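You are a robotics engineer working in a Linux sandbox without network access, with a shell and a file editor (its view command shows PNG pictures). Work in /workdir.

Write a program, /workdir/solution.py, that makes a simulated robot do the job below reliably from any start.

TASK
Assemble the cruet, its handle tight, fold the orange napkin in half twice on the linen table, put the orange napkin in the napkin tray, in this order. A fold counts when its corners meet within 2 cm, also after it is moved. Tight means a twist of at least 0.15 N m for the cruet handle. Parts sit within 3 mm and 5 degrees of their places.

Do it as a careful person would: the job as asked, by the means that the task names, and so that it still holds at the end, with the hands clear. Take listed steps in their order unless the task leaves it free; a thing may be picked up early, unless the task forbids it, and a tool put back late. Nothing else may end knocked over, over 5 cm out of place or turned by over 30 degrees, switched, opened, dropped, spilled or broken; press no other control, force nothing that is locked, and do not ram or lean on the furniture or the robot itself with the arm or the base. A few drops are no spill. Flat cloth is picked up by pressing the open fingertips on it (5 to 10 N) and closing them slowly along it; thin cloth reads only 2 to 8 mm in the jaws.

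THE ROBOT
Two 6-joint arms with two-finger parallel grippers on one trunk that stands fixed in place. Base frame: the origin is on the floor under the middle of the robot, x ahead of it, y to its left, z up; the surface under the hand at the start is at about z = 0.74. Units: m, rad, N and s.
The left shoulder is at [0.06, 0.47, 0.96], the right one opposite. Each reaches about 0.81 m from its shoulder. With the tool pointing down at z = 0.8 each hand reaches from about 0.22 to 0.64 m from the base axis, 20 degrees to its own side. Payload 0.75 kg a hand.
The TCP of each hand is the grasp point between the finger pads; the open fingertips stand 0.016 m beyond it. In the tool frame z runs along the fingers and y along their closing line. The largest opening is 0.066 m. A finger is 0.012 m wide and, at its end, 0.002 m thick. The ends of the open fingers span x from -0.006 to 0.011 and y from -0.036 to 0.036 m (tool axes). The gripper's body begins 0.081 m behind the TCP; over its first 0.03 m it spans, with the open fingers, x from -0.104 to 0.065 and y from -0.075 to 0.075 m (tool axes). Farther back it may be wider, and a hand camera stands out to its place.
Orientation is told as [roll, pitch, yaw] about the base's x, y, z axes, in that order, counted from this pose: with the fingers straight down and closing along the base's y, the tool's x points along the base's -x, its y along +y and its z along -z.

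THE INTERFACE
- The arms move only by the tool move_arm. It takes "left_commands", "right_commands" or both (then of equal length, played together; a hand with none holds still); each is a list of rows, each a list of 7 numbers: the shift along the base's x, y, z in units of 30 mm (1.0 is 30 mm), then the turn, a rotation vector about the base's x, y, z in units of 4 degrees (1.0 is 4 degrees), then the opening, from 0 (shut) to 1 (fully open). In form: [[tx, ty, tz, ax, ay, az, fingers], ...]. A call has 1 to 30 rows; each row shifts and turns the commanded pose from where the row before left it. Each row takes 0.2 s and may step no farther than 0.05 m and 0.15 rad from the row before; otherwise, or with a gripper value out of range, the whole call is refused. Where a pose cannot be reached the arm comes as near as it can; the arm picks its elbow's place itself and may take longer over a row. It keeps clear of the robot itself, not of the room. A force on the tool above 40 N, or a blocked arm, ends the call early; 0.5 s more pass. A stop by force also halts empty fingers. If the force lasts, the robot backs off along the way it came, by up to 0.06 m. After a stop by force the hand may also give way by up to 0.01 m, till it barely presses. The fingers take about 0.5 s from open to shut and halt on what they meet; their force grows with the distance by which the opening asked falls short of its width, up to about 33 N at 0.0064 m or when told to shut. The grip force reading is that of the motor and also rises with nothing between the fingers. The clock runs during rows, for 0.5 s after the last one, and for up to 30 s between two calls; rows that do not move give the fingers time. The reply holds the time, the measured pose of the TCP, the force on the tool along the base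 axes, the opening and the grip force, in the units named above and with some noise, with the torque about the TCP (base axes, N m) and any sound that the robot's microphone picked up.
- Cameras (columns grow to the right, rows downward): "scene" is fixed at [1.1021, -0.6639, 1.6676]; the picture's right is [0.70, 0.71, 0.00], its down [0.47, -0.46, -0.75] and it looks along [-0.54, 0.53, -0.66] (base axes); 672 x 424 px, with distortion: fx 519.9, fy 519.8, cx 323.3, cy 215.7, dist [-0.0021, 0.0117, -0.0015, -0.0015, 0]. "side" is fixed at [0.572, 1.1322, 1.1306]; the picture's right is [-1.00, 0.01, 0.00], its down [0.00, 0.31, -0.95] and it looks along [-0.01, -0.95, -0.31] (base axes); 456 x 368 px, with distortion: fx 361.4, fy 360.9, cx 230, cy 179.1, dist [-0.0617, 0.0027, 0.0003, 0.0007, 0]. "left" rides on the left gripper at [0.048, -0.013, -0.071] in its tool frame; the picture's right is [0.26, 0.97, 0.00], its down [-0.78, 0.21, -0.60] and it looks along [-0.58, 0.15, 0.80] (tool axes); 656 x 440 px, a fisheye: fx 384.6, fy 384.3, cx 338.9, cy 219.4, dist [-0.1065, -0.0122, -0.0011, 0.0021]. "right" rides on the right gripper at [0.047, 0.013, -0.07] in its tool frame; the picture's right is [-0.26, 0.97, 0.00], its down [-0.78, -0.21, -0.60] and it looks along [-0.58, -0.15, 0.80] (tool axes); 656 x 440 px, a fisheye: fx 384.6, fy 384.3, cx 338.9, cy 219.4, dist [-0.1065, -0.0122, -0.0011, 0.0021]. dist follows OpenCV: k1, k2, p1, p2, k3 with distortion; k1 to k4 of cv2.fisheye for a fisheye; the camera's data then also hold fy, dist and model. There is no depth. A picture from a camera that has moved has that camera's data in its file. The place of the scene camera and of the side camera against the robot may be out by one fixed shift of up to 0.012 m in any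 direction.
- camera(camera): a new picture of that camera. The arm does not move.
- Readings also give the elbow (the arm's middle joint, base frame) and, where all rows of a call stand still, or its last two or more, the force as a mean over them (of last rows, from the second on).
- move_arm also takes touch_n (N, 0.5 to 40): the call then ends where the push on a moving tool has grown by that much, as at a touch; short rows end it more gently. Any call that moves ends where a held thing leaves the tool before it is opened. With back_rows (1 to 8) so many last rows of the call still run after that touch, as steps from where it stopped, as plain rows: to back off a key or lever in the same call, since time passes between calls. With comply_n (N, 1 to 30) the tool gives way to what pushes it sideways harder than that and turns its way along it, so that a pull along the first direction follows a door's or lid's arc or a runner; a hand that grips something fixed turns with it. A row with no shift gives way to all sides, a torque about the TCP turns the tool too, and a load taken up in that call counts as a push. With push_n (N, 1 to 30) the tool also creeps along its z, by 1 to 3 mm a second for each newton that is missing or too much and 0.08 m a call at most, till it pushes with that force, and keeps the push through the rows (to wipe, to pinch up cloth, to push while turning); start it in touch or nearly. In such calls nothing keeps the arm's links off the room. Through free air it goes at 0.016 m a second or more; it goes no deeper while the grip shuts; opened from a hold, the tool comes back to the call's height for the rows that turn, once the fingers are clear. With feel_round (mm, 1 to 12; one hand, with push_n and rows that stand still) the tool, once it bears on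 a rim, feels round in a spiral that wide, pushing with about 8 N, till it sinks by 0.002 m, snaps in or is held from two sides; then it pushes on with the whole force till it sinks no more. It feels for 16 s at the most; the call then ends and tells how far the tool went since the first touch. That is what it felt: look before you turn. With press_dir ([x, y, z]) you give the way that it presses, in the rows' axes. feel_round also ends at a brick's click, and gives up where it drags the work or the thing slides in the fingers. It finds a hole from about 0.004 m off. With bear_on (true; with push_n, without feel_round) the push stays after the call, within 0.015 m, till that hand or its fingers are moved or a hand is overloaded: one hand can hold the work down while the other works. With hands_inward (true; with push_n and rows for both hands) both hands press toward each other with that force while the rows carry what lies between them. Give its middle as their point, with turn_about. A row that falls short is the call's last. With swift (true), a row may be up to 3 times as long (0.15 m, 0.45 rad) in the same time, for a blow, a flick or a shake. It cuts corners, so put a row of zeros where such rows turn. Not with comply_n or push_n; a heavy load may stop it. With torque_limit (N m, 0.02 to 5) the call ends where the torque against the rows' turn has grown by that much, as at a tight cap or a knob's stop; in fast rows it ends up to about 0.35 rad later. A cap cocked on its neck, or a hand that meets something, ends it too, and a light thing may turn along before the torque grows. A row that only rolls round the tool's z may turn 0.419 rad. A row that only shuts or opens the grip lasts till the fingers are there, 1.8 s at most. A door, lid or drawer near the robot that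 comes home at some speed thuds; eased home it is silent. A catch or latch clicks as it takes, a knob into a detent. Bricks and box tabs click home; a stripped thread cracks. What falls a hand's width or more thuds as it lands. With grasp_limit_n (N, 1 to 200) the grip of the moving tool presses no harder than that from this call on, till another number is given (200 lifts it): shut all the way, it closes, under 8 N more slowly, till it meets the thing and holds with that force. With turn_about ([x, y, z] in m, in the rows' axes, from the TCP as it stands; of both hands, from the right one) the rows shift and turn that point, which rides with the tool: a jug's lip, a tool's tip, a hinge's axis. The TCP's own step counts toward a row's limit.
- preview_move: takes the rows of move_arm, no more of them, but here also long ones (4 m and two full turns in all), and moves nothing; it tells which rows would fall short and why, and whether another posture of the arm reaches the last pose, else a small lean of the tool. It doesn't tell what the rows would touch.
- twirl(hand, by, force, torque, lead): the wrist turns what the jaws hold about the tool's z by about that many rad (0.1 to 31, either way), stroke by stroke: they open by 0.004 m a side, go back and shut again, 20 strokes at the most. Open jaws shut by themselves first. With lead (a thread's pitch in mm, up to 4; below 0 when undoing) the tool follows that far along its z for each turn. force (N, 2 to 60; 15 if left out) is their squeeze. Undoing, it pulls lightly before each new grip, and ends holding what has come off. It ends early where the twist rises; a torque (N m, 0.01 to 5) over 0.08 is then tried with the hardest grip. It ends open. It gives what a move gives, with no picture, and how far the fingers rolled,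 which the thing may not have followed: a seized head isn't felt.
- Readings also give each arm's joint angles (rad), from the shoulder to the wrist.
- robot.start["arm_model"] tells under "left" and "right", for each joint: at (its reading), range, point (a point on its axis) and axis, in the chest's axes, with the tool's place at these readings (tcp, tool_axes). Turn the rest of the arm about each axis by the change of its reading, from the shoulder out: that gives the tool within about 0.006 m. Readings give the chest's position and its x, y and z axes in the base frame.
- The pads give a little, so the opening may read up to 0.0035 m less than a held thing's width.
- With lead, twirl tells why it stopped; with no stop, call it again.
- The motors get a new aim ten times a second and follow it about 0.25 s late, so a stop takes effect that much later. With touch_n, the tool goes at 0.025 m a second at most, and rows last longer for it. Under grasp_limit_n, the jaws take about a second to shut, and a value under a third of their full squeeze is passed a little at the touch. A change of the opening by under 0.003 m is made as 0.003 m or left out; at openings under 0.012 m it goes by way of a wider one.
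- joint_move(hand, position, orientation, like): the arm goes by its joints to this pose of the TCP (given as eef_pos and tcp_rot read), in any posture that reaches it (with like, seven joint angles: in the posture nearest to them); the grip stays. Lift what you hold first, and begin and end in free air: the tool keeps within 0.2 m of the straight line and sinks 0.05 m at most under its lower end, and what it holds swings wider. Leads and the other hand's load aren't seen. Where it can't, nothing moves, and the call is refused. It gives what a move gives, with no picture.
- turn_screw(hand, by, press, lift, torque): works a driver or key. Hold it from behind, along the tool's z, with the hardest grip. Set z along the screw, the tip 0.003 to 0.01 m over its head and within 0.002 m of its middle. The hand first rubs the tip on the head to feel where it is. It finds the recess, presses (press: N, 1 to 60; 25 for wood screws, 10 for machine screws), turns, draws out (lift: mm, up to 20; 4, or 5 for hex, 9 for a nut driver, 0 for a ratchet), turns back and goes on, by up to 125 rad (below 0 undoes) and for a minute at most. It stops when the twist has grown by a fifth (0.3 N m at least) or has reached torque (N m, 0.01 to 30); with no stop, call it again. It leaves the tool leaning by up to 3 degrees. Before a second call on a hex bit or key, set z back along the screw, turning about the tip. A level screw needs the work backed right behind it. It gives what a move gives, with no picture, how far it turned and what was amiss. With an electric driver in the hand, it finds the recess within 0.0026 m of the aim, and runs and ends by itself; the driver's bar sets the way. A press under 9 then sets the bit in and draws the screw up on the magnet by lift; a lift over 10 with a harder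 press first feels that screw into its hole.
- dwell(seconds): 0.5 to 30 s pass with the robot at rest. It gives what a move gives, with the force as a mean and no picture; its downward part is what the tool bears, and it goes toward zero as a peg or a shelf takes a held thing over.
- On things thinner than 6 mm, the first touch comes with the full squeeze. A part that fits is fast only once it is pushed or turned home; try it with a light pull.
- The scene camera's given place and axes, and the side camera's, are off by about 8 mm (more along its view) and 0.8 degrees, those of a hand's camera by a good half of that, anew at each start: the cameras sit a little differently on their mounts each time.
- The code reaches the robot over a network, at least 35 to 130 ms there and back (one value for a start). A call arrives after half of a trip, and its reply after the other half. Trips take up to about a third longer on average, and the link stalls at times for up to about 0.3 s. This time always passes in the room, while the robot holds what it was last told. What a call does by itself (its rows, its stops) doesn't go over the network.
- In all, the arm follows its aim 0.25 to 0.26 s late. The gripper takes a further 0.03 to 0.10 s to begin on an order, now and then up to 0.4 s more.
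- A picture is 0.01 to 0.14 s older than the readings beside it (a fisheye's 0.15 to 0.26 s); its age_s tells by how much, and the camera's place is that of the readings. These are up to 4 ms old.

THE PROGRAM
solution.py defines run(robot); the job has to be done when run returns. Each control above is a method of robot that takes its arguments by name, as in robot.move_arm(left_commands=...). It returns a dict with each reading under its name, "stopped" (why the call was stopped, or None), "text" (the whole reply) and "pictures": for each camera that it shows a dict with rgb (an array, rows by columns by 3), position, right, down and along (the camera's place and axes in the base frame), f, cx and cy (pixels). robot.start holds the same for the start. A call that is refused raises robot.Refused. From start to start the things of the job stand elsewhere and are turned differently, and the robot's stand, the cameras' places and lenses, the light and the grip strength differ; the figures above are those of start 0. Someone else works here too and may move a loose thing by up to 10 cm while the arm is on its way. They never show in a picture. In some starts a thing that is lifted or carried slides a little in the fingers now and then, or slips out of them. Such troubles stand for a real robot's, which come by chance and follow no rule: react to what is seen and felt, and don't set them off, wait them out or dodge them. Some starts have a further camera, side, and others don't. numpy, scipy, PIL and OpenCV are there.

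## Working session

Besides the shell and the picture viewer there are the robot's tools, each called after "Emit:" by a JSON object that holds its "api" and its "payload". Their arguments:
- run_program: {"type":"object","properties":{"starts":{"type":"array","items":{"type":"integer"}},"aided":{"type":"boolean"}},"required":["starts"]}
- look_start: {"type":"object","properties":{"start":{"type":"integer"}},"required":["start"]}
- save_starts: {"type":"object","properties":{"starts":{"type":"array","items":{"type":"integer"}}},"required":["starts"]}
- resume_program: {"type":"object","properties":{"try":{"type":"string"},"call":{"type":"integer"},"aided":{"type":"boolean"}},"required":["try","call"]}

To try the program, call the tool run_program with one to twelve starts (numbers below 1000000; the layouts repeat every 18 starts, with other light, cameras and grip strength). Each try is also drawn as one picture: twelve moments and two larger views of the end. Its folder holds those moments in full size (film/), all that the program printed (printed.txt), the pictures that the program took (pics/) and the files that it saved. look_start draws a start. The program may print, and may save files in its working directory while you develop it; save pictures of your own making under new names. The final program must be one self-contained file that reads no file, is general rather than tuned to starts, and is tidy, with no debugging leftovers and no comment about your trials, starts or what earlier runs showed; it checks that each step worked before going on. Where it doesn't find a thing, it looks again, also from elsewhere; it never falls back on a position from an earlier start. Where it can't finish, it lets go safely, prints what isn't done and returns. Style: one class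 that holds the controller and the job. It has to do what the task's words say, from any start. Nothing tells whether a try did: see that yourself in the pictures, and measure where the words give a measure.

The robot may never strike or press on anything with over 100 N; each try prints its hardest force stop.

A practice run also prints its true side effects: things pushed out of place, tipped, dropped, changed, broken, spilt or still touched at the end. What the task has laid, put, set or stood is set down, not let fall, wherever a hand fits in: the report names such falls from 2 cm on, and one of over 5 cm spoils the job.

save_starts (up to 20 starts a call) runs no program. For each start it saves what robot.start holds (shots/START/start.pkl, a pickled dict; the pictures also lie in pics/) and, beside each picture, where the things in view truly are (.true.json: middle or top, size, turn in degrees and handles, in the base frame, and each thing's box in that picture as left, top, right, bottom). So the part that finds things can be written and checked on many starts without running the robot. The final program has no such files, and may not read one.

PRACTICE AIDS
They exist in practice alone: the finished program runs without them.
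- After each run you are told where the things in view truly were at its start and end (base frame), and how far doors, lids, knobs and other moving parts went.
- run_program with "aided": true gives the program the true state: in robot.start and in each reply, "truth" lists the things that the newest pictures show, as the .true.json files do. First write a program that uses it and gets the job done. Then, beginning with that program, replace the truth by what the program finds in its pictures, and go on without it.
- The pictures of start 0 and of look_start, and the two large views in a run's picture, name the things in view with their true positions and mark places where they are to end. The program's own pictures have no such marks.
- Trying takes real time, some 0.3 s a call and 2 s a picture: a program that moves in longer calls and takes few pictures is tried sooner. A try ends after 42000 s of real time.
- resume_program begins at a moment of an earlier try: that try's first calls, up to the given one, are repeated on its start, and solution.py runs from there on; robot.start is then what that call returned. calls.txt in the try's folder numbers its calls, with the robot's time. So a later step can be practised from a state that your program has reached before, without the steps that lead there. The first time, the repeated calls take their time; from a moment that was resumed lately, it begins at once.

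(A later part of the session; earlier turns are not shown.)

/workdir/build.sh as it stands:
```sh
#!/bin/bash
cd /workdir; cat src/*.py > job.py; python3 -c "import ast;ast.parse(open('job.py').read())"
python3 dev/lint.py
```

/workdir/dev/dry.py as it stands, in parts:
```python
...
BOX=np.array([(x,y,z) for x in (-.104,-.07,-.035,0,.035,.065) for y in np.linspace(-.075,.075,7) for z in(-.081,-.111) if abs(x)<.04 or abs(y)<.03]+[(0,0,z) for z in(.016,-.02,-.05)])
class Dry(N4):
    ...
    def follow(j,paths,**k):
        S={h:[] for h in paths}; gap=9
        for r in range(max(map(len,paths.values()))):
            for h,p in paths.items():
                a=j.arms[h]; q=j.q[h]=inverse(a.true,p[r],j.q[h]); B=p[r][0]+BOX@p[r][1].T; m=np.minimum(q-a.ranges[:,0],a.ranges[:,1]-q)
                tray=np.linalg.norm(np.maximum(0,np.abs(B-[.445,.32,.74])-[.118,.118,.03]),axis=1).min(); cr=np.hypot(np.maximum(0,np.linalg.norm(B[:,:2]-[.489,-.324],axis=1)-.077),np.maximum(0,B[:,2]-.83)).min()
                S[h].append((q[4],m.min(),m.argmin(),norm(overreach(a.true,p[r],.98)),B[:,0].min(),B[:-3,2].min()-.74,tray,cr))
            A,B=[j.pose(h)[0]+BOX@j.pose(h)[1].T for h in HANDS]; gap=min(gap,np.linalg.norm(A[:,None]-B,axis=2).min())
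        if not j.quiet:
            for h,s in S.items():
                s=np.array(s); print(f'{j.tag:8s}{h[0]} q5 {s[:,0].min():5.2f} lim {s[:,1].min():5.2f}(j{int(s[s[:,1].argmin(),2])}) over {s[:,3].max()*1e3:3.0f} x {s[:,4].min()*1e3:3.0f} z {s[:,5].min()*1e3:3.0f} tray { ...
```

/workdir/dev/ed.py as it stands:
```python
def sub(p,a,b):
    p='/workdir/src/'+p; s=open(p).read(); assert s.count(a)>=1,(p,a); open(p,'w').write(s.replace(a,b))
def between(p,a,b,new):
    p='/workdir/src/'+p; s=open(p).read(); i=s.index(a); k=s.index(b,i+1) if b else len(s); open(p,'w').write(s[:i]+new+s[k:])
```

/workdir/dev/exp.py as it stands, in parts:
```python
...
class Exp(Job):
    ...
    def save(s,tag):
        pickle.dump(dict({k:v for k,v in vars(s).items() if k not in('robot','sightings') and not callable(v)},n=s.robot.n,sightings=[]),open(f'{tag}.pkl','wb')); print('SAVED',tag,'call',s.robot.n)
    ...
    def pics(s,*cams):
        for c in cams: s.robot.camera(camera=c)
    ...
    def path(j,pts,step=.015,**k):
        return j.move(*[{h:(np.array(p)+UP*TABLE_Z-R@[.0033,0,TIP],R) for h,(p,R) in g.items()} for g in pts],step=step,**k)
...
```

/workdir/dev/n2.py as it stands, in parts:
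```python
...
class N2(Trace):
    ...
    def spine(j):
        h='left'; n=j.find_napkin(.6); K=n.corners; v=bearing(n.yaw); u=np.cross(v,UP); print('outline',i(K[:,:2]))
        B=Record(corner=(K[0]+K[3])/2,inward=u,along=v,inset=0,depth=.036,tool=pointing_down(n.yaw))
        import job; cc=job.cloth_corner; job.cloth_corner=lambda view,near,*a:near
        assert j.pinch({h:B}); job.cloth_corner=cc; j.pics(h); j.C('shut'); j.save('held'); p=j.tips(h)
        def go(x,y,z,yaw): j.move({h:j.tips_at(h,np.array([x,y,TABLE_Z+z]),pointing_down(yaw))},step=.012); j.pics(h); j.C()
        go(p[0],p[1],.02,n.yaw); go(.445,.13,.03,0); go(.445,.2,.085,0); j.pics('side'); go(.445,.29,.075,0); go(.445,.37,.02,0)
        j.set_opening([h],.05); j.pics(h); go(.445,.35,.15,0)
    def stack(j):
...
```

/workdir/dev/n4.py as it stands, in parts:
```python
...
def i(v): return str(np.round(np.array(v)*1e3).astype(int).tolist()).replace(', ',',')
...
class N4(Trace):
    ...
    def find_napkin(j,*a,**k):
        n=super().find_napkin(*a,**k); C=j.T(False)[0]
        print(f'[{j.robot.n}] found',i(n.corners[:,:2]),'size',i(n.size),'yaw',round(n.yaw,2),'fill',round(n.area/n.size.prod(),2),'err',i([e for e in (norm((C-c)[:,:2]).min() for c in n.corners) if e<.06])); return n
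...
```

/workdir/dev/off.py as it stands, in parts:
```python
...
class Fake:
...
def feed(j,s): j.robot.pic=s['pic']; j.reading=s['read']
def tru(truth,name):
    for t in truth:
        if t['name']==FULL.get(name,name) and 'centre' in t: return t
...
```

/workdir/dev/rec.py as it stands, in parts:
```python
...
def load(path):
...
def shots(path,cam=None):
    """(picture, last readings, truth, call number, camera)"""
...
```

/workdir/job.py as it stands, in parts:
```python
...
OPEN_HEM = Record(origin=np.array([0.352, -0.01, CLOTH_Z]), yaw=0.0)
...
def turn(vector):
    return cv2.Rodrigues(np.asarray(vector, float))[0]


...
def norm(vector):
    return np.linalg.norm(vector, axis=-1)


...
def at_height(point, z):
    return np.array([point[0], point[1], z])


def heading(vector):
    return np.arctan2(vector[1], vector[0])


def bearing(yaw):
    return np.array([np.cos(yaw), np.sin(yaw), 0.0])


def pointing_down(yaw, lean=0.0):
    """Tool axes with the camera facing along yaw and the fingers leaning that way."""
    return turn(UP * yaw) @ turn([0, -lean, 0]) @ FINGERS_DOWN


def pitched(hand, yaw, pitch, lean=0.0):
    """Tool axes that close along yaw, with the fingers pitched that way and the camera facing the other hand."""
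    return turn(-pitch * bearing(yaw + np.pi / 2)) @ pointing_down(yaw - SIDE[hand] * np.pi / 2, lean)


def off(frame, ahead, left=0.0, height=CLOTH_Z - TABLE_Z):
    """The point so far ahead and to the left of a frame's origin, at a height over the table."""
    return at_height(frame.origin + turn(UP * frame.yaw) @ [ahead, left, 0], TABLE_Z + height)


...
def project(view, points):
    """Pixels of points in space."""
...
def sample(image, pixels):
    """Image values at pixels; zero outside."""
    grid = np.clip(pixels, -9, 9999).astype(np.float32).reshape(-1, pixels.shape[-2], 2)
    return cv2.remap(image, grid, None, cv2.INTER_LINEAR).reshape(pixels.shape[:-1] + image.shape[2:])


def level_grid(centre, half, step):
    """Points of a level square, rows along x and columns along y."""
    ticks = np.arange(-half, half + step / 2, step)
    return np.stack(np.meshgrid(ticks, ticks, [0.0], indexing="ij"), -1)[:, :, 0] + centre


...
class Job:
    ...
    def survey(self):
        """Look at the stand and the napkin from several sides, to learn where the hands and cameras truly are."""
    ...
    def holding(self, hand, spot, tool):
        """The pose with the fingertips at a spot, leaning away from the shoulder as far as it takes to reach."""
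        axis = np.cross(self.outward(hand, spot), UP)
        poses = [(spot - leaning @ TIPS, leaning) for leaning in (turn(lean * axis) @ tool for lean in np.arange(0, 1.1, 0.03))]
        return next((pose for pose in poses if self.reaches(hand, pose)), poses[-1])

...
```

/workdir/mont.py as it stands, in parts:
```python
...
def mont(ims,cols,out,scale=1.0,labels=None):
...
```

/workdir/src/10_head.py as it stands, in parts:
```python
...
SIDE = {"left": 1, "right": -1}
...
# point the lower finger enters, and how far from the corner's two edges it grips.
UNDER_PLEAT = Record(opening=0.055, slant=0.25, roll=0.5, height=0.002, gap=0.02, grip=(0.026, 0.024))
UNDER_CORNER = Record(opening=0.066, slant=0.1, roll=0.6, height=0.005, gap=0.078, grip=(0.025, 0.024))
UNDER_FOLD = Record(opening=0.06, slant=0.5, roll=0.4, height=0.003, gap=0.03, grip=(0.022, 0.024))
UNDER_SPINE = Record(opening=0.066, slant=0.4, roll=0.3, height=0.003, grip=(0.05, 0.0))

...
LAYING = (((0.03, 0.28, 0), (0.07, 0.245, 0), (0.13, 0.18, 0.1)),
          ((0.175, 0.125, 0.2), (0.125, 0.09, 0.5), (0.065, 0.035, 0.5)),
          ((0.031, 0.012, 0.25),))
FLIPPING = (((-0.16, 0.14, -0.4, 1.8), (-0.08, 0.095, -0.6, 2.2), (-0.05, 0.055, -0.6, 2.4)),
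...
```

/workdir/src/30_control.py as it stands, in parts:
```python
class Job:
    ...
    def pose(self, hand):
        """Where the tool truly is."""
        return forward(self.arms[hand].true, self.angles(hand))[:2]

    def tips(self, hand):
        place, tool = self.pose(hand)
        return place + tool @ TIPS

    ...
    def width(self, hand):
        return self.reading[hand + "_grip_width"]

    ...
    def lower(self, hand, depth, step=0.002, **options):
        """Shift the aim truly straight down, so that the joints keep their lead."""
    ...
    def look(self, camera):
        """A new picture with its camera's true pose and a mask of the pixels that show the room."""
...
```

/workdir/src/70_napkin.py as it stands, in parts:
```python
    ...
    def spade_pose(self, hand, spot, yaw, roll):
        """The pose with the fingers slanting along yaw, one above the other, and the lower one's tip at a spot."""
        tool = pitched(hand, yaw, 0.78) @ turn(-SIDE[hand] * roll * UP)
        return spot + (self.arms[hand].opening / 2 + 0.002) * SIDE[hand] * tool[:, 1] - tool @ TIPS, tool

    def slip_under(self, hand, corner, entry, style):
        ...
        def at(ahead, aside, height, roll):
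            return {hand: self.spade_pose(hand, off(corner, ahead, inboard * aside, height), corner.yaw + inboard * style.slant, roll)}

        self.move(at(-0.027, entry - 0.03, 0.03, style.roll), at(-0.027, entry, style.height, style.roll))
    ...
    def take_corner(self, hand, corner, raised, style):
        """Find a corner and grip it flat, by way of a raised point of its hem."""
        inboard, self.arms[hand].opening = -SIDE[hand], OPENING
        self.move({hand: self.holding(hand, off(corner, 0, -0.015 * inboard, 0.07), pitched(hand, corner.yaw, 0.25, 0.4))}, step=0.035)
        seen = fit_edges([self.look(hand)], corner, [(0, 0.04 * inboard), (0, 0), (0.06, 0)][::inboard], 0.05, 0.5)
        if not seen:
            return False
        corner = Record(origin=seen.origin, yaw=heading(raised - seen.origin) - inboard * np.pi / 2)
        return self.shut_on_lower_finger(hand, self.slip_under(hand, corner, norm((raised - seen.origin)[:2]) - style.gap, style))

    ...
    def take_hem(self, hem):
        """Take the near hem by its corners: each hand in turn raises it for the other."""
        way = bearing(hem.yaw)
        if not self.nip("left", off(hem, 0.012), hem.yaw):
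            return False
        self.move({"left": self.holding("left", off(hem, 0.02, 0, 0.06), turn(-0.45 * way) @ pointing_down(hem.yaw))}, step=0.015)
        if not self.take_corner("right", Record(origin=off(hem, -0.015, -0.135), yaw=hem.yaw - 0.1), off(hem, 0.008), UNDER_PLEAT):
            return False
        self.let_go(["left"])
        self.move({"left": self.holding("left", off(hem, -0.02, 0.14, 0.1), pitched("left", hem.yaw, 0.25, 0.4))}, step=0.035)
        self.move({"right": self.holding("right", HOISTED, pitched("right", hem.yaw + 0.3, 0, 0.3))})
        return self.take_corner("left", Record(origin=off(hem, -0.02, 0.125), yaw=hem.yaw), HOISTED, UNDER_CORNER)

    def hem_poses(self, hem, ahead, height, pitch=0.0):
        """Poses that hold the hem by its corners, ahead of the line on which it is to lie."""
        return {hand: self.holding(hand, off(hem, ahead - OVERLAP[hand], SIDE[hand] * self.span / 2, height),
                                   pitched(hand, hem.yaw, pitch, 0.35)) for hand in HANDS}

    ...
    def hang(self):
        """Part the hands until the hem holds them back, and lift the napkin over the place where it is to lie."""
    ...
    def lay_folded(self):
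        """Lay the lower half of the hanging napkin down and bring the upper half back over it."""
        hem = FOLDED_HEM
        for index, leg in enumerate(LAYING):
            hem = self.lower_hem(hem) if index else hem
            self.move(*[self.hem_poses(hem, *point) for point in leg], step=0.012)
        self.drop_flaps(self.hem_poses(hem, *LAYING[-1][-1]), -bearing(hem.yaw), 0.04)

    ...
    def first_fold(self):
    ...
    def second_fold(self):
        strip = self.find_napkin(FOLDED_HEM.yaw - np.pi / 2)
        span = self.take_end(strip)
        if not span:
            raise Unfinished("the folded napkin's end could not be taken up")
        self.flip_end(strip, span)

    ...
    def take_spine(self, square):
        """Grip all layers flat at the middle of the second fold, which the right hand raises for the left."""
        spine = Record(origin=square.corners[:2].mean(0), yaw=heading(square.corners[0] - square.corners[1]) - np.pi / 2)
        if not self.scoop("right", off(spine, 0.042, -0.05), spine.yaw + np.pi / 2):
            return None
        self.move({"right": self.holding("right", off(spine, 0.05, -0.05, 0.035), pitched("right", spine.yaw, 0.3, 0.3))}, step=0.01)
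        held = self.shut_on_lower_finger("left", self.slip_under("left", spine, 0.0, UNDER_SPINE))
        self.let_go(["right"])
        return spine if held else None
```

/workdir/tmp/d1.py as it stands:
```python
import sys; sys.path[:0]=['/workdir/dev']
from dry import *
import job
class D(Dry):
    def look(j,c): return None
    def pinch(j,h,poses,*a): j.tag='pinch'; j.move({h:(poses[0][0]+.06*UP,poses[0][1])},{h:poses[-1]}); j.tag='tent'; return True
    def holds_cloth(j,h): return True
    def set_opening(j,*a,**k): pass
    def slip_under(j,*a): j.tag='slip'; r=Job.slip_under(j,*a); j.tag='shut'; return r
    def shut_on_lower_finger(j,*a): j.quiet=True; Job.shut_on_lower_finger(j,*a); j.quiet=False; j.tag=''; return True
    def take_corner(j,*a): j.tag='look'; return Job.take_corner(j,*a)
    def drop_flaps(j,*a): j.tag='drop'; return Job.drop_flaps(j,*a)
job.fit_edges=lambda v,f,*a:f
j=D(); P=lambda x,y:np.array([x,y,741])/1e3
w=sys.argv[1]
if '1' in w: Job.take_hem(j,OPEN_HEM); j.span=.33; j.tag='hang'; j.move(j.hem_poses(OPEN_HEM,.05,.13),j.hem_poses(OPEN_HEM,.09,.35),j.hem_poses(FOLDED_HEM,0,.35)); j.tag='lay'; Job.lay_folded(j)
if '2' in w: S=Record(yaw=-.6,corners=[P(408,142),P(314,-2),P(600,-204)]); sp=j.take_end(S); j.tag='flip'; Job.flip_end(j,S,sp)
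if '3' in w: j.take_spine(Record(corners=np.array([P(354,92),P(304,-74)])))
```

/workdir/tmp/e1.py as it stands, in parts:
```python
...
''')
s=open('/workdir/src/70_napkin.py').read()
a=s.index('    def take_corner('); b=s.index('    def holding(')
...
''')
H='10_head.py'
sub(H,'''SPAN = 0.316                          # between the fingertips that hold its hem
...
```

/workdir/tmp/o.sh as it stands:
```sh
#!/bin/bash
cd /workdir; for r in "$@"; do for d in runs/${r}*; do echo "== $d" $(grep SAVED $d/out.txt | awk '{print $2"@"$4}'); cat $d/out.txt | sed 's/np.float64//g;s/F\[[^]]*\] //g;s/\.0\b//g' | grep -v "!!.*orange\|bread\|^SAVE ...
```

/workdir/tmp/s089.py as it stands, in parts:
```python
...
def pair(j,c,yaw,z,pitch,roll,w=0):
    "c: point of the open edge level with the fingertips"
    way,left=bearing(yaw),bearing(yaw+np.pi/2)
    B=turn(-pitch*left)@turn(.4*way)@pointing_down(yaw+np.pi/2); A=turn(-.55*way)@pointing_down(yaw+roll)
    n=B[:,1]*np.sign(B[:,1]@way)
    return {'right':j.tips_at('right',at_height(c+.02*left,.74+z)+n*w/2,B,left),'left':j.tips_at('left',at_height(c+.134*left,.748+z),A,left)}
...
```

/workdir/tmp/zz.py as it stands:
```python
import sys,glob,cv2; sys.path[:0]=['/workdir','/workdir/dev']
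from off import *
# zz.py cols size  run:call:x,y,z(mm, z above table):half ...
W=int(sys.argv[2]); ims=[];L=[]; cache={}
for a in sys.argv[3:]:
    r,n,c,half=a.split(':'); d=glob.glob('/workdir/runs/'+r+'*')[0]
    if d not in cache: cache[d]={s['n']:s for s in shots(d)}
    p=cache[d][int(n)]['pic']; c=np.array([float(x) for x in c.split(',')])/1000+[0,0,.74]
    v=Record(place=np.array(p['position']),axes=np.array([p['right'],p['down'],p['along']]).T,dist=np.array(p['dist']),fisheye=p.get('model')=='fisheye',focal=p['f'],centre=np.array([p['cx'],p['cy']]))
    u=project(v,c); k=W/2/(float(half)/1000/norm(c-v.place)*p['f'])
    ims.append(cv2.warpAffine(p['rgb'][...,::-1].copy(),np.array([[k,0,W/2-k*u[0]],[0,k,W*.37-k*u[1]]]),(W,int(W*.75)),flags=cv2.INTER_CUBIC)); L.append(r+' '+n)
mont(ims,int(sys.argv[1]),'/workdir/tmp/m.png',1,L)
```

```bash
cd /workdir && python3 - <<'E'
import sys; sys.path[:0]=['/workdir/dev']
from ed import *
sub('../dev/dry.py',"gap=min(gap,np.linalg.norm(A[:,None]-B,axis=2).min())","D=np.linalg.norm(A[:,None]-B,axis=2)\n            if D.min()<gap: gap=D.min(); who=i(BOX[list(np.unravel_index(D.argmin(),D.shape))])")
sub('../dev/dry.py',"j.q[h][3:].round(1))","j.q[h][3:].round(1),who if gap<.03 else '')")
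sub('../dev/dry.py',"s=np.array(s); print(","s=np.array(s)\n                if os.environ.get('TAG',j.tag) and j.tag and j.tag in os.environ.get('TAG',j.tag): print(")
sub('70_napkin.py','def hem_poses(self, hem, ahead, height, pitch=0.0):','def hem_poses(self, hem, ahead, height, pitch=0.0, lean=0.35):')
sub('70_napkin.py','pitched(hand, hem.yaw, pitch, 0.35))','pitched(hand, hem.yaw, pitch, lean))')
sub('10_head.py','(0.065, 0.035, 0.5)),\n          ((0.031, 0.012, 0.25),))','(0.065, 0.035, 0.4, 0.2)),\n          ((0.031, 0.012, 0.25, 0.1),))')
E
./build.sh; TAG="slip lay drop" python3 tmp/d1.py 1; TAG=slip python3 tmp/d1.py 2;  TAG=slip python3 tmp/d1.py 3; python3 tmp/zz.py 3 420 093:57:330,-60,90:190 093:100:320,50,90:190 093:111:470,-60,90:190
```

```text
slip    r q5  0.19 lim  0.48(j1) over   0 x 197 z  32 tray 163 cruet 109 gap   8 [-1.2  0.8  1. ] [[65,-25,-81],[-104,0,-81]]
slip    r q5  0.64 lim  0.46(j1) over   0 x 211 z  32 tray 162 cruet 124 gap   6 [-1.5  0.6  0.7] [[65,25,-81],[-104,25,-111]]
slip    l q5  0.24 lim  0.21(j1) over   0 x 209 z  38 tray  97 cruet 167 gap  31 [-0.9  1.1  0.9] 
slip    l q5  0.86 lim  0.20(j1) over   0 x 233 z  38 tray  81 cruet 155 gap  17 [-1.1  0.9  0.6] [[-104,0,-111],[0,0,16]]
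lay     l q5  0.94 lim  0.63(j4) over   0 x 206 z 247 tray 188 cruet 349 gap 164 [-0.3  0.9  0.5] 
lay     r q5  0.97 lim  0.25(j1) over   0 x 452 z 196 tray 337 cruet 138 gap 164 [ 0.5  1.  -2.4] 
lay     l q5  0.80 lim  0.40(j1) over   0 x 231 z  88 tray 122 cruet 209 gap 157 [-0.5  1.1  0.8] 
lay     r q5  0.68 lim  0.09(j1) over   0 x 505 z  85 tray 292 cruet  38 gap 157 [ 0.4  1.1 -2.3] 
lay     l q5  1.14 lim  0.32(j1) over   0 x 229 z  84 tray 156 cruet 188 gap 136 [-0.3  1.2  0.7] 
lay     r q5  1.12 lim  0.11(j1) over   0 x 490 z  84 tray 331 cruet  18 gap 136 [ 0.2  1.1 -2.2] 
drop    l q5  1.16 lim  0.29(j1) over   0 x 218 z  84 tray 157 cruet 179 gap 136 [-0.3  1.2  0.7] 
drop    r q5  1.05 lim  0.14(j1) over   0 x 479 z  84 tray 331 cruet   2 gap 136 [ 0.2  1.1 -2.2] 
drop    l q5  1.24 lim  0.27(j1) over   0 x 212 z  94 tray 184 cruet 176 gap 136 [-0.3  1.4  0.6] 
drop    r q5  1.03 lim  0.27(j1) over   0 x 473 z  94 tray 357 cruet   5 gap 136 [ 0.2  1.2 -2.2] 
slip    r q5  0.74 lim  0.16(j1) over   0 x 179 z  35 tray  88 cruet 233 gap  26 [-0.9  1.2  0.7] [[35,-75,-81],[-104,-25,-81]]
slip    r q5  1.03 lim  0.17(j1) over   0 x 209 z  35 tray  89 cruet 249 gap   4 [-0.9  1.   0.4] [[65,-25,-81],[-104,-25,-111]]
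slip    l q5  0.31 lim  0.59(j1) over   0 x 189 z  38 tray  94 cruet 291 gap   2 [-1.9  0.4  1. ] [[0,75,-81],[-104,25,-81]]
slip    l q5  0.26 lim  0.48(j1) over   0 x 197 z  38 tray 105 cruet 238 gap   1 [-1.5  0.3  0.2] [[-35,50,-81],[-70,25,-81]]
```

View /workdir/tmp/m.png

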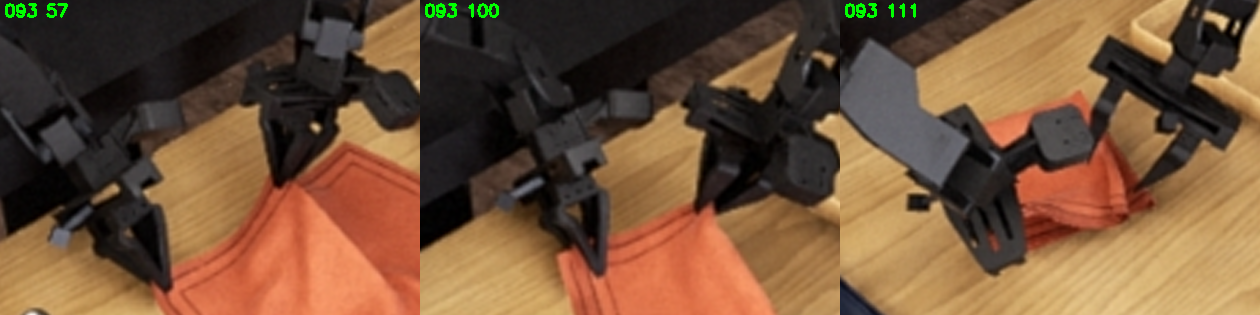

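```bash
cd /workdir && python3 - <<'E'
import sys; sys.path[:0]=['/workdir/dev']
from ed import *
F='70_napkin.py'
sub(F,'''            return {hand: self.spade_pose(hand, off(corner, ahead, inboard * aside, height), corner.yaw + inboard * style.slant, roll)}
''','''            yaw = corner.yaw + inboard * (style.slant + 0.6 * roll)
            return {hand: self.spade_pose(hand, off(corner, ahead, inboard * aside, height), yaw, roll)}
''')
sub(F,'pitched("right", spine.yaw, 0.3, 0.3)','pitched("right", spine.yaw, -0.3, 0.6)')
sub(F,'pitched("right", hem.yaw + 0.3, 0, 0.3)','pitched("right", hem.yaw + 0.3, 0, 0.4)')
sub('10_head.py','((0.031, 0.012, 0.25, 0.1),))','((0.031, 0.012, 0.15, 0.1),))')
sub('10_head.py','slant=0.1, roll=0.6','slant=0.2, roll=0.6')
sub('10_head.py','slant=0.25, roll=0.5','slant=0.2, roll=0.5')
E
./build.sh; TAG="slip drop" python3 tmp/d1.py 1; TAG=slip python3 tmp/d1.py 2;  TAG="slip tent" python3 tmp/d1.py 3
```

```text
slip    r q5  0.17 lim  0.53(j1) over   0 x 205 z  32 tray 178 cruet 110 gap  10 [-1.4  0.6  1. ] [[65,0,-81],[-104,-25,-81]]
slip    r q5  0.52 lim  0.51(j1) over   0 x 219 z  32 tray 176 cruet 127 gap   4 [-1.4  0.7  0.7] [[65,0,-81],[-104,0,-111]]
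slip    l q5  0.22 lim  0.37(j1) over   0 x 221 z  38 tray  99 cruet 198 gap  54 [-1.1  0.7  0.8] 
slip    l q5  0.62 lim  0.36(j1) over   0 x 238 z  38 tray  74 cruet 182 gap  25 [-1.2  0.8  0.6] [[-104,25,-81],[0,0,16]]
drop    l q5  1.06 lim  0.33(j1) over   0 x 224 z  93 tray 146 cruet 184 gap 134 [-0.2  1.1  0.6] 
drop    r q5  1.16 lim  0.06(j1) over   0 x 483 z  91 tray 324 cruet   9 gap 134 [ 0.2  1.2 -2.2] 
drop    l q5  1.14 lim  0.32(j1) over   0 x 218 z 101 tray 172 cruet 180 gap 135 [-0.2  1.3  0.6] 
drop    r q5  1.13 lim  0.23(j1) over   0 x 477 z 100 tray 349 cruet  12 gap 135 [ 0.2  1.3 -2.2] 
slip    r q5  0.70 lim  0.27(j1) over   0 x 180 z  35 tray  99 cruet 231 gap  29 [-1.   0.9  0.6] [[35,-75,-81],[-104,-25,-81]]
slip    r q5  0.83 lim  0.28(j1) over   0 x 211 z  35 tray  99 cruet 241 gap  19 [-0.9  1.   0.4] [[65,-25,-81],[-104,-25,-111]]
tent    r q5  0.59 lim  0.47(j1) over   0 x 269 z  71 tray 175 cruet  84 gap 198 [ 1.1  0.6 -1.3] 
slip    l q5  0.18 lim  0.60(j1) over   0 x 188 z  38 tray  88 cruet 289 gap  67 [-2.3  0.2  1.3] 
slip    l q5  0.16 lim  0.48(j1) over   0 x 197 z  38 tray  98 cruet 238 gap  20 [-1.5  0.3  0.2] [[-35,75,-81],[-70,25,-81]]
```

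```bash
cd /workdir && python3 - <<'E'
import sys; sys.path[:0]=['/workdir/dev']
from ed import *
F='70_napkin.py'
sub(F,'turn(-0.45 * way) @ pointing_down(hem.yaw))','turn(-0.65 * way) @ pointing_down(hem.yaw - 0.25))')
sub(F,'0.042, -0.05)','0.042, -0.058)'); sub(F,'0.05, -0.05, 0.035), pitched("right", spine.yaw, -0.3, 0.6)','0.05, -0.058, 0.035), pitched("right", spine.yaw, -0.3, 0.7)')
sub('10_head.py','height=0.002, gap=0.02,','height=0.002, gap=0.025,')
sub('10_head.py','slant=0.4, roll=0.3','slant=0.0, roll=0.2')
E
./build.sh; TAG="slip tent" python3 tmp/d1.py 1|head -3;   TAG="slip tent" python3 tmp/d1.py 3; cat > solution.py <<'E'
import sys; sys.path[:0]=['/workdir/dev']
from n4 import *
def run(robot):
    j=N4(robot); j.survey(); j.save('survey')
    try: j.first_fold(); j.second_fold(); j.find_napkin(j.pair.yaw)
    except Unfinished as e: print(e)
E
```

```text
tent    l q5  0.57 lim  0.28(j1) over   0 x 301 z  88 tray 107 cruet 188 gap 179 [ 0.9  0.6 -0.1] 
slip    r q5  0.17 lim  0.54(j1) over   0 x 205 z  32 tray 182 cruet 110 gap   8 [-1.5  0.6  1.1] [[65,-25,-81],[-104,-25,-81]]
slip    r q5  0.51 lim  0.52(j1) over   0 x 218 z  32 tray 180 cruet 127 gap   5 [-1.4  0.7  0.7] [[35,-50,-81],[-104,-25,-111]]
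tent    r q5  0.52 lim  0.49(j1) over   0 x 266 z  61 tray 181 cruet  74 gap 203 [ 1.4  0.6 -1.6] 
slip    l q5  0.54 lim  0.55(j1) over   0 x 183 z  40 tray 112 cruet 275 gap  57 [-1.4  0.6  0.7] 
slip    l q5  0.52 lim  0.40(j1) over   0 x 191 z  40 tray 121 cruet 204 gap  13 [-1.2  0.6  0.2] [[-104,25,-111],[0,75,-81]]
```

```bash
cd /workdir && cat > tmp/d2.py <<'E'
import sys; sys.argv=['',''];  exec(open('/workdir/tmp/d1.py').read())
B=[(np.array(a)/1e3,np.array(b)/1e3) for a,b in (((-28,-75,-111),(28,75,-81)),((-104,-25,-115),(65,25,-81)),((-25,-30,-81),(28,30,-42)),((-10,-12,-42),(14,12,0)),((-35,-35,-200),(35,35,-111)))]
PT=np.vstack([np.stack(np.meshgrid(*[np.linspace(p,q,7) for p,q in zip(a,b)]),-1).reshape(-1,3) for a,b in B])
def gap(p,q):
    L=(p[0]+PT@p[1].T-q[0])@q[1]; o=9
    for a,b in B: d=np.abs(L-(a+b)/2)-(b-a)/2; o=min(o,(norm(np.maximum(d,0))+np.minimum(d.max(1),0)).min())
    return o
if __name__=='__main__':
  h=OPEN_HEM; way=bearing(0); j.arms['right'].opening=.055
  def R(g,roll,sl): return [j.spade_pose('right',off(h,a,-g,.003),-.12+sl,roll) for a in(-.02,.005,.026)]
  print('old',i(min(gap(r,j.holding('left',off(h,.02,0,.051),turn(-.4*way)@pointing_down(0))) for r in R(.028,0,.25))))
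  for roll,sl in((0,.25),(0,.5),(.25,.5),(.5,.5),(.25,.8),(.5,.8),(.5,1.)):
    print(roll,sl,[i([min(gap(r,j.holding('left',off(h,.02,0,.06),turn(-t*way)@pointing_down(y))) for r in R(.025,roll,sl)) for y in(-.6,0,.6)]) for t in(.4,.65)])
E
python3 tmp/d2.py
```

```text
old -10
0 0.25 ['[-8,-6,-5]', '[-4,-4,-2]']
0 0.5 ['[-7,-4,-7]', '[2,1,0]']
0.25 0.5 ['[0,-2,2]', '[2,-2,-2]']
0.5 0.5 ['[-7,-12,-12]', '[-6,-8,-6]']
0.25 0.8 ['[6,7,7]', '[10,15,12]']
0.5 0.8 ['[1,-1,-3]', '[4,10,8]']
0.5 1.0 ['[3,6,4]', '[14,18,17]']
```

```bash
cd /workdir && python3 tmp/zz.py 4 330 099_start6:55:362,-25,25:75 099_start1:53:352,-22,25:75 093:53:355,-22,25:75 099_start6:58:365,-90,10:130
```

```text
(no output)
```

View /workdir/tmp/m.png

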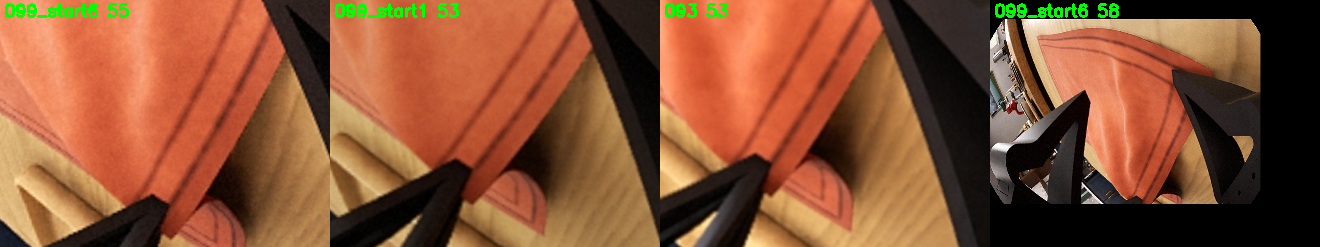

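```bash
cd /workdir && cat tmp/tips.py; python3 tmp/tips.py 099_start6 right 54 57; python3 tmp/tips.py 099_start6 left 52 57; python3 tmp/tips.py 093 right 54 55; python3 tmp/tips.py 093 left 50 55; python3 tmp/tips.py 099_start1 right 54 55;python3 tmp/tips.py 099_start1 left 50 55
```

```text
import sys,glob,pickle; sys.path[:0]=['/workdir','/workdir/dev']
from job import *; from rec import load
# tips.py run hand from to
d=glob.glob('/workdir/runs/'+sys.argv[1]+'*')[0]; h=sys.argv[2]
for name,kw,r in load(d):
    if name=='move_arm' and int(sys.argv[3])<=r['n']<=int(sys.argv[4]) and h+'_commands' in kw:
        R=Rotation.from_euler('xyz',r[h+'_tcp_rot']).as_matrix()@FINGERS_DOWN; c=np.array(kw[h+'_commands'])
        print(r['n'],len(c),'cmd',np.round(c[:,:3].sum(0)*30,1),'tips',np.round((r[h+'_eef_pos']+R@TIPS)*1e3,1),r[h+'_wrist_force'],r[h+'_grip_width'],r[h+'_grasp_force'],np.round(r[h+'_tcp_rot'],2))
54 12 cmd [  28.2   78.3 -141.7] tips [ 345.3 -160.5  834.5] [2.7, 1.3, 4.0] 0.0552 0.0 [-0.78  0.02  1.93]
56 9 cmd [ -1.1 143.5 -61.4] tips [342.3 -24.1 767.3] [-2.0, -9.0, 3.8] 0.0552 0.0 [-0.81  0.01  1.77]
57 17 cmd [  39.1 -107.9    3.5] tips [ 377.2 -128.1  766.2] [2.5, 8.0, -7.0] 0.0552 0.0 [-0.79  0.01  1.78]
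52 12 cmd [ 2.2 -1.9 18. ] tips [361.3 -16.8 742.3] [9.5, -15.0, -0.3] 0.0018 33.2 [-0.01 -0.01 -0.08]
53 5 cmd [10.9 11.2 50.9] tips [368.8 -15.5 792.6] [9.3, -13.2, -5.2] 0.0017 33.0 [-0.4  -0.04 -0.07]
54 9 cmd [ -7.1 144.5 -64.4] tips [342.5 -41.6 761.9] [-2.0, -8.9, 4.6] 0.0554 0.1 [-0.75 -0.04  1.66]
55 17 cmd [  37.5 -107.     5.1] tips [ 375.5 -142.5  763.2] [2.9, 8.0, -7.4] 0.0554 0.0 [-0.76 -0.04  1.66]
50 12 cmd [ 2.5  0.  19.8] tips [354.2 -15.7 742.2] [9.8, -14.5, 0.3] 0.0018 30.3 [-0.05  0.02  0.05]
51 5 cmd [16.  10.6 55. ] tips [368.2 -13.6 797.5] [8.0, -11.2, -5.4] 0.0018 30.4 [-0.44  0.01  0.07]
54 9 cmd [  2.2 145.5 -63.6] tips [338.1 -38.5 763.6] [-2.5, -10.1, 3.8] 0.0551 0.0 [-0.75  0.    1.64]
55 17 cmd [  32.3 -105.2    4.8] tips [ 365.2 -138.4  763.3] [2.6, 7.3, -7.1] 0.0551 0.1 [-0.75  0.    1.63]
50 12 cmd [-3.8  4.  -5.4] tips [355.7 -19.2 746. ] [7.2, -11.7, 7.4] 0.0061 4.8 [-0.07  0.04  0.02]
51 5 cmd [21.7  7.5 74.9] tips [370.1 -14.6 801.3] [9.7, -12.5, -4.1] 0.0017 31.7 [-0.46  0.03  0.04]
```

```bash
cd /workdir && python3 - <<'E'
import sys; sys.path[:0]=['/workdir/dev']
from ed import *
sub('70_napkin.py','style.slant + 0.6 * roll','style.slant + 0.8 * roll')
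sub('10_head.py','slant=0.2, roll=0.5, height=0.002, gap=0.025','slant=0.25, roll=0.5, height=0.001, gap=0.03')
E
./build.sh; cat > solution.py <<'E'
import sys; sys.path[:0]=['/workdir/dev']
from n4 import *
class X(N4):
    def move(j,*g,**k):
        if len(g)==3 and k.get('step')==.01:
            h=list(g[0])[0]; j.pics('scene',h); z=lambda:(j.tips(h)-(j.width(h)/2+.002)*SIDE[h]*j.pose(h)[1][:,1])[2]-.74
            z0=z(); j.lower(h,.012); print('touch',h,i([z0,z()]),j.reading[h+'_wrist_force']); j.lower(h,-.012)
        return super().move(*g,**k)
def run(robot):
    j=X(robot,'099_start6*/take'); j.span=0
    if j.take_hem(j.hem): j.hang(); j.pics('scene'); j.lay_folded()
E
ls runs | tail -5
```

```text
098_start0
099_start1
099_start2
099_start4
099_start6
```

Emit:
{"api": "resume_program", "payload": {"try": "099_start6", "call": 45, "aided": true}}

```text
start 6: the program ran to its end; ended at 85 s after 16 calls; force stops 0; side effects: dinner napkin is still touched; picture: runs/100_start6/film.png
truly, at the start (base frame, m): salt pot middle [0.355, -0.272, 0.775], turned -90.0 degrees; pepper pot middle [0.355, -0.342, 0.775], turned -90.0 degrees; oregano pot middle [0.433, -0.45, 0.775], turned -90.0 degrees; mustard pot middle [0.352, -0.418, 0.775], turned -90.0 degrees; cruet column middle [0.5, -0.45, 0.771], turned -90.0 degrees; cruet handle middle [0.55, -0.42, 0.764], turned -90.0 degrees; orange napkin middle [0.513, -0.011, 0.741], its own corners [[0.324, 0.155, 0.741], [0.35, -0.2, 0.741], [0.7, -0.173, 0.741], [0.675, 0.173, 0.741]], 98% lying open; linen table top [0.545, -0.02, 0.74], turned -90.0 degrees; napkin tray top [0.445, 0.32, 0.745], turned -90.0 degrees; cruet tray middle [0.445, -0.36, 0.746], turned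 -90.0 degrees; cruet stand middle [0.489, -0.324, 0.783], turned -90.0 degrees; napkin tray middle [0.445, 0.32, 0.755], turned -90.0 degrees
truly, at the end (base frame, m): salt pot middle [0.355, -0.272, 0.775], turned -90.0 degrees; pepper pot middle [0.355, -0.342, 0.775], turned -90.0 degrees; oregano pot middle [0.433, -0.45, 0.775], turned -90.0 degrees; mustard pot middle [0.352, -0.418, 0.775], turned -90.0 degrees; cruet column middle [0.5, -0.45, 0.771], turned -90.0 degrees; cruet handle middle [0.55, -0.42, 0.764], turned -90.0 degrees; orange napkin middle [0.517, -0.011, 0.749], its own corners [[0.325, 0.117, 0.741], [0.341, -0.147, 0.741], [0.693, -0.181, 0.741], [0.676, 0.174, 0.741]], 88% lying open; linen table top [0.545, -0.02, 0.74], turned -90.0 degrees; napkin tray top [0.445, 0.32, 0.745], turned -90.0 degrees; cruet stand middle [0.489, -0.324, 0.783], turned -90.0 degrees; cruet tray middle [0.445, -0.36, 0.746], turned -90.0 degrees; napkin tray middle [0.445, 0.32, 0.755], turned -90.0 degrees
```

```bash
cd /workdir && tmp/o.sh 100
```

```text
== runs/100_start6 take@45
[49] pinch w[20,151]
[52] fit 1.08 moved [1,-7] -75 true 1[0,3]
  ** [53] OOR: row 2 (row 2: the arm can't take that pose from this posture;  right OOR: row 2 (row 2: the arm can't take that pose from this posture;
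touch right [51,39] [-3, -6.6, 3.9]
[59] under entry 114 tip [22,29,3] 1[-1,14,1]
[60] corner False w[20,0] r 
```

```bash
cd /workdir && python3 - <<'E'
import sys,glob; sys.path[:0]=['/workdir','/workdir/dev']
from rec import *
for name,kw,r in load(glob.glob('runs/100*')[0]):
    if name=='move_arm' and r['n'] in(51,53): print(r['right_joint angles'],[l for l in r['text'].split('\n') if 'reach' in l][:1],np.round(kw['right_commands'][:3],2).tolist())
E
```

```text
[0.824, 0.239, 0.0, 2.238, 0.227, 0.202, -1.004] [] [[0.13, 0.25, -0.91, 0.27, -0.41, 1.4, 1.0], [0.11, 0.31, -0.65, 0.52, -0.6, 1.27, 1.0], [0.1, 0.31, -0.65, 0.52, -0.59, 1.27, 1.0]]
[0.929, 0.3, 0.0, 2.217, -0.696, 0.101, -0.031] ["right hand out of reach, approached as far as the arm can: row 2 (row 2: the arm can't take that pose from this posture; short by 0.02 m and 0.07 rad)"] [[-0.09, 1.08, -0.05, 0.47, -1.44, 0.07, 0.83], [-0.1, 0.79, -0.24, -0.02, -1.24, -0.06, 0.83], [-0.01, 0.82, -0.19, 0.09, -1.46, -0.12, 0.83]]
```

```bash
cd /workdir && python3 - <<'E'
import sys; sys.path[:0]=['/workdir/dev']
from ed import *
sub('70_napkin.py','''        self.move({hand: self.holding(hand, off(corner, 0, -0.015 * inboard, 0.07), pitched(hand, corner.yaw, 0.25, 0.4))}, step=0.035)
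''','''        tool = pitched(hand, corner.yaw, 0.15, 1.5 * style.slant - 0.35)
        self.move({hand: self.holding(hand, off(corner, 0, -0.01 * inboard, 0.06), tool)}, step=0.035)
''')
sub('70_napkin.py','pitched("left", hem.yaw, 0.25, 0.4)','pitched("left", hem.yaw, 0.15)')
sub('70_napkin.py','pitched("right", hem.yaw + 0.3, 0, 0.4)','pitched("right", hem.yaw + 0.3, -0.1, 0.3)')
E
./build.sh; TAG="look slip hang" python3 tmp/d1.py 1; TAG="look slip" python3 tmp/d1.py 2; sed -i 's/os.environ.get(.TAG.,j.tag) and j.tag and j.tag in/j.tag in/' dev/dry.py;  TAG="x" python3 tmp/d1.py 1
```

```text
look    r q5  0.76 lim  0.81(j1) over   0 x 223 z 144 tray 279 cruet 114 gap  44 [-0.2  0.8 -0.4] 
slip    r q5  0.39 lim  0.57(j1) over   0 x 205 z  31 tray 198 cruet 123 gap  17 [-1.7  0.5  1.2] [[65,-25,-81],[-104,-25,-81]]
slip    r q5  0.40 lim  0.55(j1) over   0 x 219 z  31 tray 194 cruet 124 gap   9 [-1.5  0.6  0.7] [[35,-50,-81],[-104,-25,-111]]
look    l q5  0.88 lim  0.73(j1) over   0 x 239 z 143 tray  86 cruet 297 gap 105 [-0.2  0.9 -0.5] 
slip    l q5  0.53 lim  0.40(j1) over   0 x 226 z  38 tray 103 cruet 203 gap  60 [-1.2  0.6  0.8] 
slip    l q5  0.51 lim  0.38(j1) over   0 x 243 z  38 tray  74 cruet 191 gap  29 [-1.2  0.8  0.6] [[-104,25,-81],[0,0,16]]
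hang    l q5  0.48 lim  0.57(j4) over   0 x 203 z  47 tray  73 cruet 285 gap 135 [-0.2  1.6  0.5] 
hang    r q5  0.87 lim  0.59(j4) over   0 x 325 z 200 tray 346 cruet 107 gap 135 [ 0.4  1.5 -2.2] 
look    r q5  0.57 lim  0.66(j1) over   0 x 190 z 121 tray 208 cruet 185 gap  30 [-0.4  0.6  0.5] [[35,-75,-81],[-104,0,-81]]
slip    r q5  0.61 lim  0.30(j1) over   0 x 186 z  35 tray 104 cruet 219 gap  20 [-1.   0.8  0.6] [[35,-75,-81],[-104,-25,-81]]
slip    r q5  0.76 lim  0.30(j1) over   0 x 214 z  35 tray 100 cruet 239 gap  24 [-0.9  1.   0.4] [[65,-25,-81],[-104,-25,-81]]
        l q5  0.57 lim  0.55(j1) over   0 x 306 z  93 tray 109 cruet 256 gap  67 [0.7 0.7 0.2] 
        l q5  0.75 lim  0.69(j1) over   0 x 239 z 171 tray 103 cruet 271 gap  79 [-0.2  0.9 -0.5] 
        r q5  0.45 lim  0.66(j1) over   0 x 230 z  49 tray 241 cruet 117 gap  55 [ 0.3  1.3 -1.3] 
```

Emit:
{"api": "resume_program", "payload": {"try": "099_start6", "call": 45, "aided": true}}

```text
start 6: the program ran to its end; ended at 144 s after 53 calls; force stops 0; side effects: none; picture: runs/101_start6/film.png
truly, at the start (base frame, m): salt pot middle [0.355, -0.272, 0.775], turned -90.0 degrees; pepper pot middle [0.355, -0.342, 0.775], turned -90.0 degrees; oregano pot middle [0.433, -0.45, 0.775], turned -90.0 degrees; mustard pot middle [0.352, -0.418, 0.775], turned -90.0 degrees; cruet column middle [0.5, -0.45, 0.771], turned -90.0 degrees; cruet handle middle [0.55, -0.42, 0.764], turned -90.0 degrees; orange napkin middle [0.513, -0.011, 0.741], its own corners [[0.324, 0.155, 0.741], [0.35, -0.2, 0.741], [0.7, -0.173, 0.741], [0.675, 0.173, 0.741]], 98% lying open; linen table top [0.545, -0.02, 0.74], turned -90.0 degrees; napkin tray top [0.445, 0.32, 0.745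], turned -90.0 degrees; cruet tray middle [0.445, -0.36, 0.746], turned -90.0 degrees; cruet stand middle [0.489, -0.324, 0.783], turned -90.0 degrees; napkin tray middle [0.445, 0.32, 0.755], turned -90.0 degrees
truly, at the end (base frame, m): salt pot middle [0.355, -0.272, 0.775], turned -90.0 degrees; pepper pot middle [0.355, -0.342, 0.775], turned -90.0 degrees; oregano pot middle [0.433, -0.45, 0.775], turned -90.0 degrees; mustard pot middle [0.352, -0.418, 0.775], turned -90.0 degrees; cruet column middle [0.5, -0.45, 0.771], turned -90.0 degrees; cruet handle middle [0.55, -0.42, 0.764], turned -90.0 degrees; orange napkin middle [0.479, -0.027, 0.742], its own corners [[0.283, 0.002, 0.742], [0.572, -0.195, 0.741], [0.584, -0.193, 0.741], [0.291, 0.002, 0.741]], 50% lying open; linen table top [0.545, -0.02, 0.74], turned -90.0 degrees; napkin tray top [0.445, 0.32, 0.745], turned -90.0 degrees; cruet stand middle [0.489, -0.324, 0.783], turned -90.0 degrees; cruet tray middle [0.445, -0.36, 0.746], turned -90.0 degrees; napkin tray middle [0.445, 0.32, 0.755], turned -90.0 degrees
```

```bash
cd /workdir && tmp/o.sh 101
```

```text
== runs/101_start6 take@45 two@79 hang@84 fold1@98
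[52] pinch w[18,151]
[55] fit 1.09 moved [1,-7] -25 true 1[-1,3]
touch right [1,1] [-12.8, -21.1, 29.1]
[62] under entry 114 tip [26,23,6] 1[10,0,26]
[63] corner True w[18,14] r 1[12,2,-32]
[70] fit 1.15 moved [-1,15] 125 true 0[-2,1]
touch left [3,2] [-10.2, 20, 19.2]
[77] under entry 168 tip [26,-25,5] 0[10,19,16]
[78] corner True w[15,13] l 0[38,-8,-27]
span 307 w[15,14]
[89] fit 0.42 moved [3,9] 0 true 3[0,1] 2[-1,3]
[93] fit 0.61 moved [-1,1] 0 true 3[1,0] 2[0,2]
[95] drop w[15,13] l 0[30,-1,-31] at[22,151,10] r 1[11,3,-32] at[31,-150,13]
[98] ## fold1 0-3[-5,7] 1-2[-8,9] z [2,1,1,1] gap 12 top 16
```

```bash
cd /workdir && cat dev/off.py | head -40; cat dev/exp.py | head -40
```

```text
"""offline: Job fed from recorded pictures"""
import sys; sys.path[:0]=['/workdir/dev','/workdir']
from rec import *; from mont import *; from job import *; import job, json, time
np.set_printoptions(precision=1,suppress=True,linewidth=200,sign=' ',floatmode='fixed')
FULL=dict(column='cruet column',handle='cruet handle',mustard='mustard pot',oregano='oregano pot',pepper='pepper pot',salt='salt pot',stand='cruet stand')
class Fake:
    def __init__(s,start): s.start=start; s.pic=None
    def camera(s,camera): return {'pictures':{camera:s.pic or s.start['pictures'][camera]}}
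def feed(j,s): j.robot.pic=s['pic']; j.reading=s['read']
def tru(truth,name):
    for t in truth:
        if t['name']==FULL.get(name,name) and 'centre' in t: return t
def foot(truth,name):
    t=tru(truth,name); return at_height(t['centre'],t['foot_top_z'][0])
def overlay(view,items,k=1):
    im=cv2.resize(view.rgb[...,::-1].astype(np.uint8),None,fx=k,fy=k,interpolation=cv2.INTER_CUBIC)
    for shape,place,axes in items:
        P=outline(shape,(view.place-place)@axes)[0]
        for u in project(view,place+P@axes.T): cv2.circle(im,tuple(np.round(((u+.5)*k-.5)*8).astype(int)),5,(255,255,0),-1,cv2.LINE_AA,3)
    return im
"""dev helpers for experiments"""
import sys; sys.path[:0]=['/workdir/dev','/workdir']
from rec import Rec
import pickle,glob
from job import *
np.set_printoptions(precision=3,suppress=True,linewidth=200)
def leaning(hand,p,closing,lean):
    """closing: yaw of closing line (0 = along y); lean about the closing line, + = fingers point along +x of that yaw"""
    return turn(UP*closing)@turn([0,-lean,0])@FINGERS_DOWN
class Exp(Job):
    def __init__(s,robot,state=None):
        sys.stdout=open('out.txt','w',buffering=1)
        if state and robot.start['t']>0:
            s.robot=Rec(robot); d=pickle.load(open(glob.glob('/workdir/runs/'+state+'.pkl')[0],'rb')); s.robot.n=d.pop('n'); vars(s).update(d)
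        else: super().__init__(Rec(robot))
    def save(s,tag):
        pickle.dump(dict({k:v for k,v in vars(s).items() if k not in('robot','sightings') and not callable(v)},n=s.robot.n,sightings=[]),open(f'{tag}.pkl','wb')); print('SAVED',tag,'call',s.robot.n)
    def calibrate_arms(s):
        r=super().calibrate_arms(); print('calib',r,*[np.degrees(a.read.rest-a.true.rest).round(1) for a in s.arms.values()],[(v.camera[0],len(n)) for v,n,_ in s.sightings]); return r
    def sh(s,l,hands=HANDS):
        r=s.reading
        print(f'[{s.robot.n}]',l,'t',r['t'],r['stopped'] or '',*[f"{h[0].upper()} {s.pose(h)[0]} F{r[h+'_wrist_force']} w{r[h+'_grip_width']} g{r[h+'_grasp_force']}" for h in hands],
              *[x for x in r['text'].split('\n') if not x.startswith(('left_','right_','chest','t:','left joints allow','right joints allow','stopped'))])
    def pics(s,*cams):
        for c in cams: s.robot.camera(camera=c)
    def nap(s,l=''):
        s.robot.camera(camera='scene'); t=s.robot.true('orange napkin')
        print('   napkin',l,(np.array(t['own_corners'])*1000-[0,0,740]).round().astype(int).tolist(),{k:v for k,v in t.items() if k not in('name','box','corners','own_corners','centre')})
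        return np.array(t['own_corners'])
    def pinch0(j,goals,w=.04,n=7):
        H=list(goals)
        def at(z): return {h:(at_height(p,TABLE_Z+z)-R[:,2]*TIP,R) for h,(p,R) in goals.items()}
        for h in H: j.arms[h].opening=w
        j.move(at(.12),at(.04)); j.move(at(.006),step=.008)
        j.stay(H,8,push_n=n); j.sh('push',H); j.pics(*H)
        rows=[[0]*6+[x/OPENING] for x in np.linspace(w,0,8)]+[[0]*7]*2
        j.reading=j.robot.move_arm(push_n=n,**{h+'_commands':rows for h in H})
        for h in H: j.arms[h].opening=0; j.arms[h].aim=j.read_pose(h)
        j.sh('shut',H); j.pics(*H)
    def tips(j,goals,step=.015):
```

```bash
cd /workdir && cat > dev/views.py <<'E'
"""calibrated views from recorded runs: V('101',62) -> job, view, true corners"""
from off import *
import glob,pickle
_c={}
def V(r,n):
    d=glob.glob('/workdir/runs/'+r+'*')[0]
    if d not in _c:
        _c.clear(); _c[d]={s['n']:s for s in shots(d)}
    s=_c[d][n]; j=Job.__new__(Job); vars(j).update(pickle.load(open(sorted(glob.glob(d+'/[!l]*.pkl'))[0],'rb'))); j.robot=Fake(None); feed(j,s)
    t=tru(s['truth'] or [],'orange napkin'); return j,j.look(s['cam']),t and np.array(t['own_corners'])
def flat(v,c,half,W,yaw=0,marks=()):
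    G=level_grid(np.zeros(3),half,2*half/W)[::-1,::-1]@turn(UP*yaw).T+c; im=np.ascontiguousarray(sample(v.rgb,project(v,G))[...,::-1].astype(np.uint8))
    for m in marks:
        r=m-v.place; q=(v.place+r*(c[2]-v.place[2])/r[2]-c)@turn(UP*yaw); cv2.circle(im,(int(W/2-q[1]*W/2/half),int(W/2-q[0]*W/2/half)),3,(255,255,0),1)
    return im
E
cat > tmp/v1.py <<'E'
import sys; sys.path[:0]=['/workdir/dev']
from views import *
ims=[];L=[]
for r,n in(('099_start1',56),('099_start1',66),('099_start1',101),('099_start2',57),('099_start2',67),('099_start4',71),('101',62),('101',77)):
    j,v,C=V(r,n); h=v.camera; R=j.pose(h)[1]; t=j.tips(h)-(j.width(h)/2+.002)*SIDE[h]*R[:,1]
    ims.append(flat(v,at_height(t,.746),.07,280,heading(R[:,2])+SIDE[h]*.25,[t])); L.append(f'{r} {n}')
mont(ims,4,'tmp/m.png',1,L)
E
python3 tmp/v1.py
```

```text
(no output)
```

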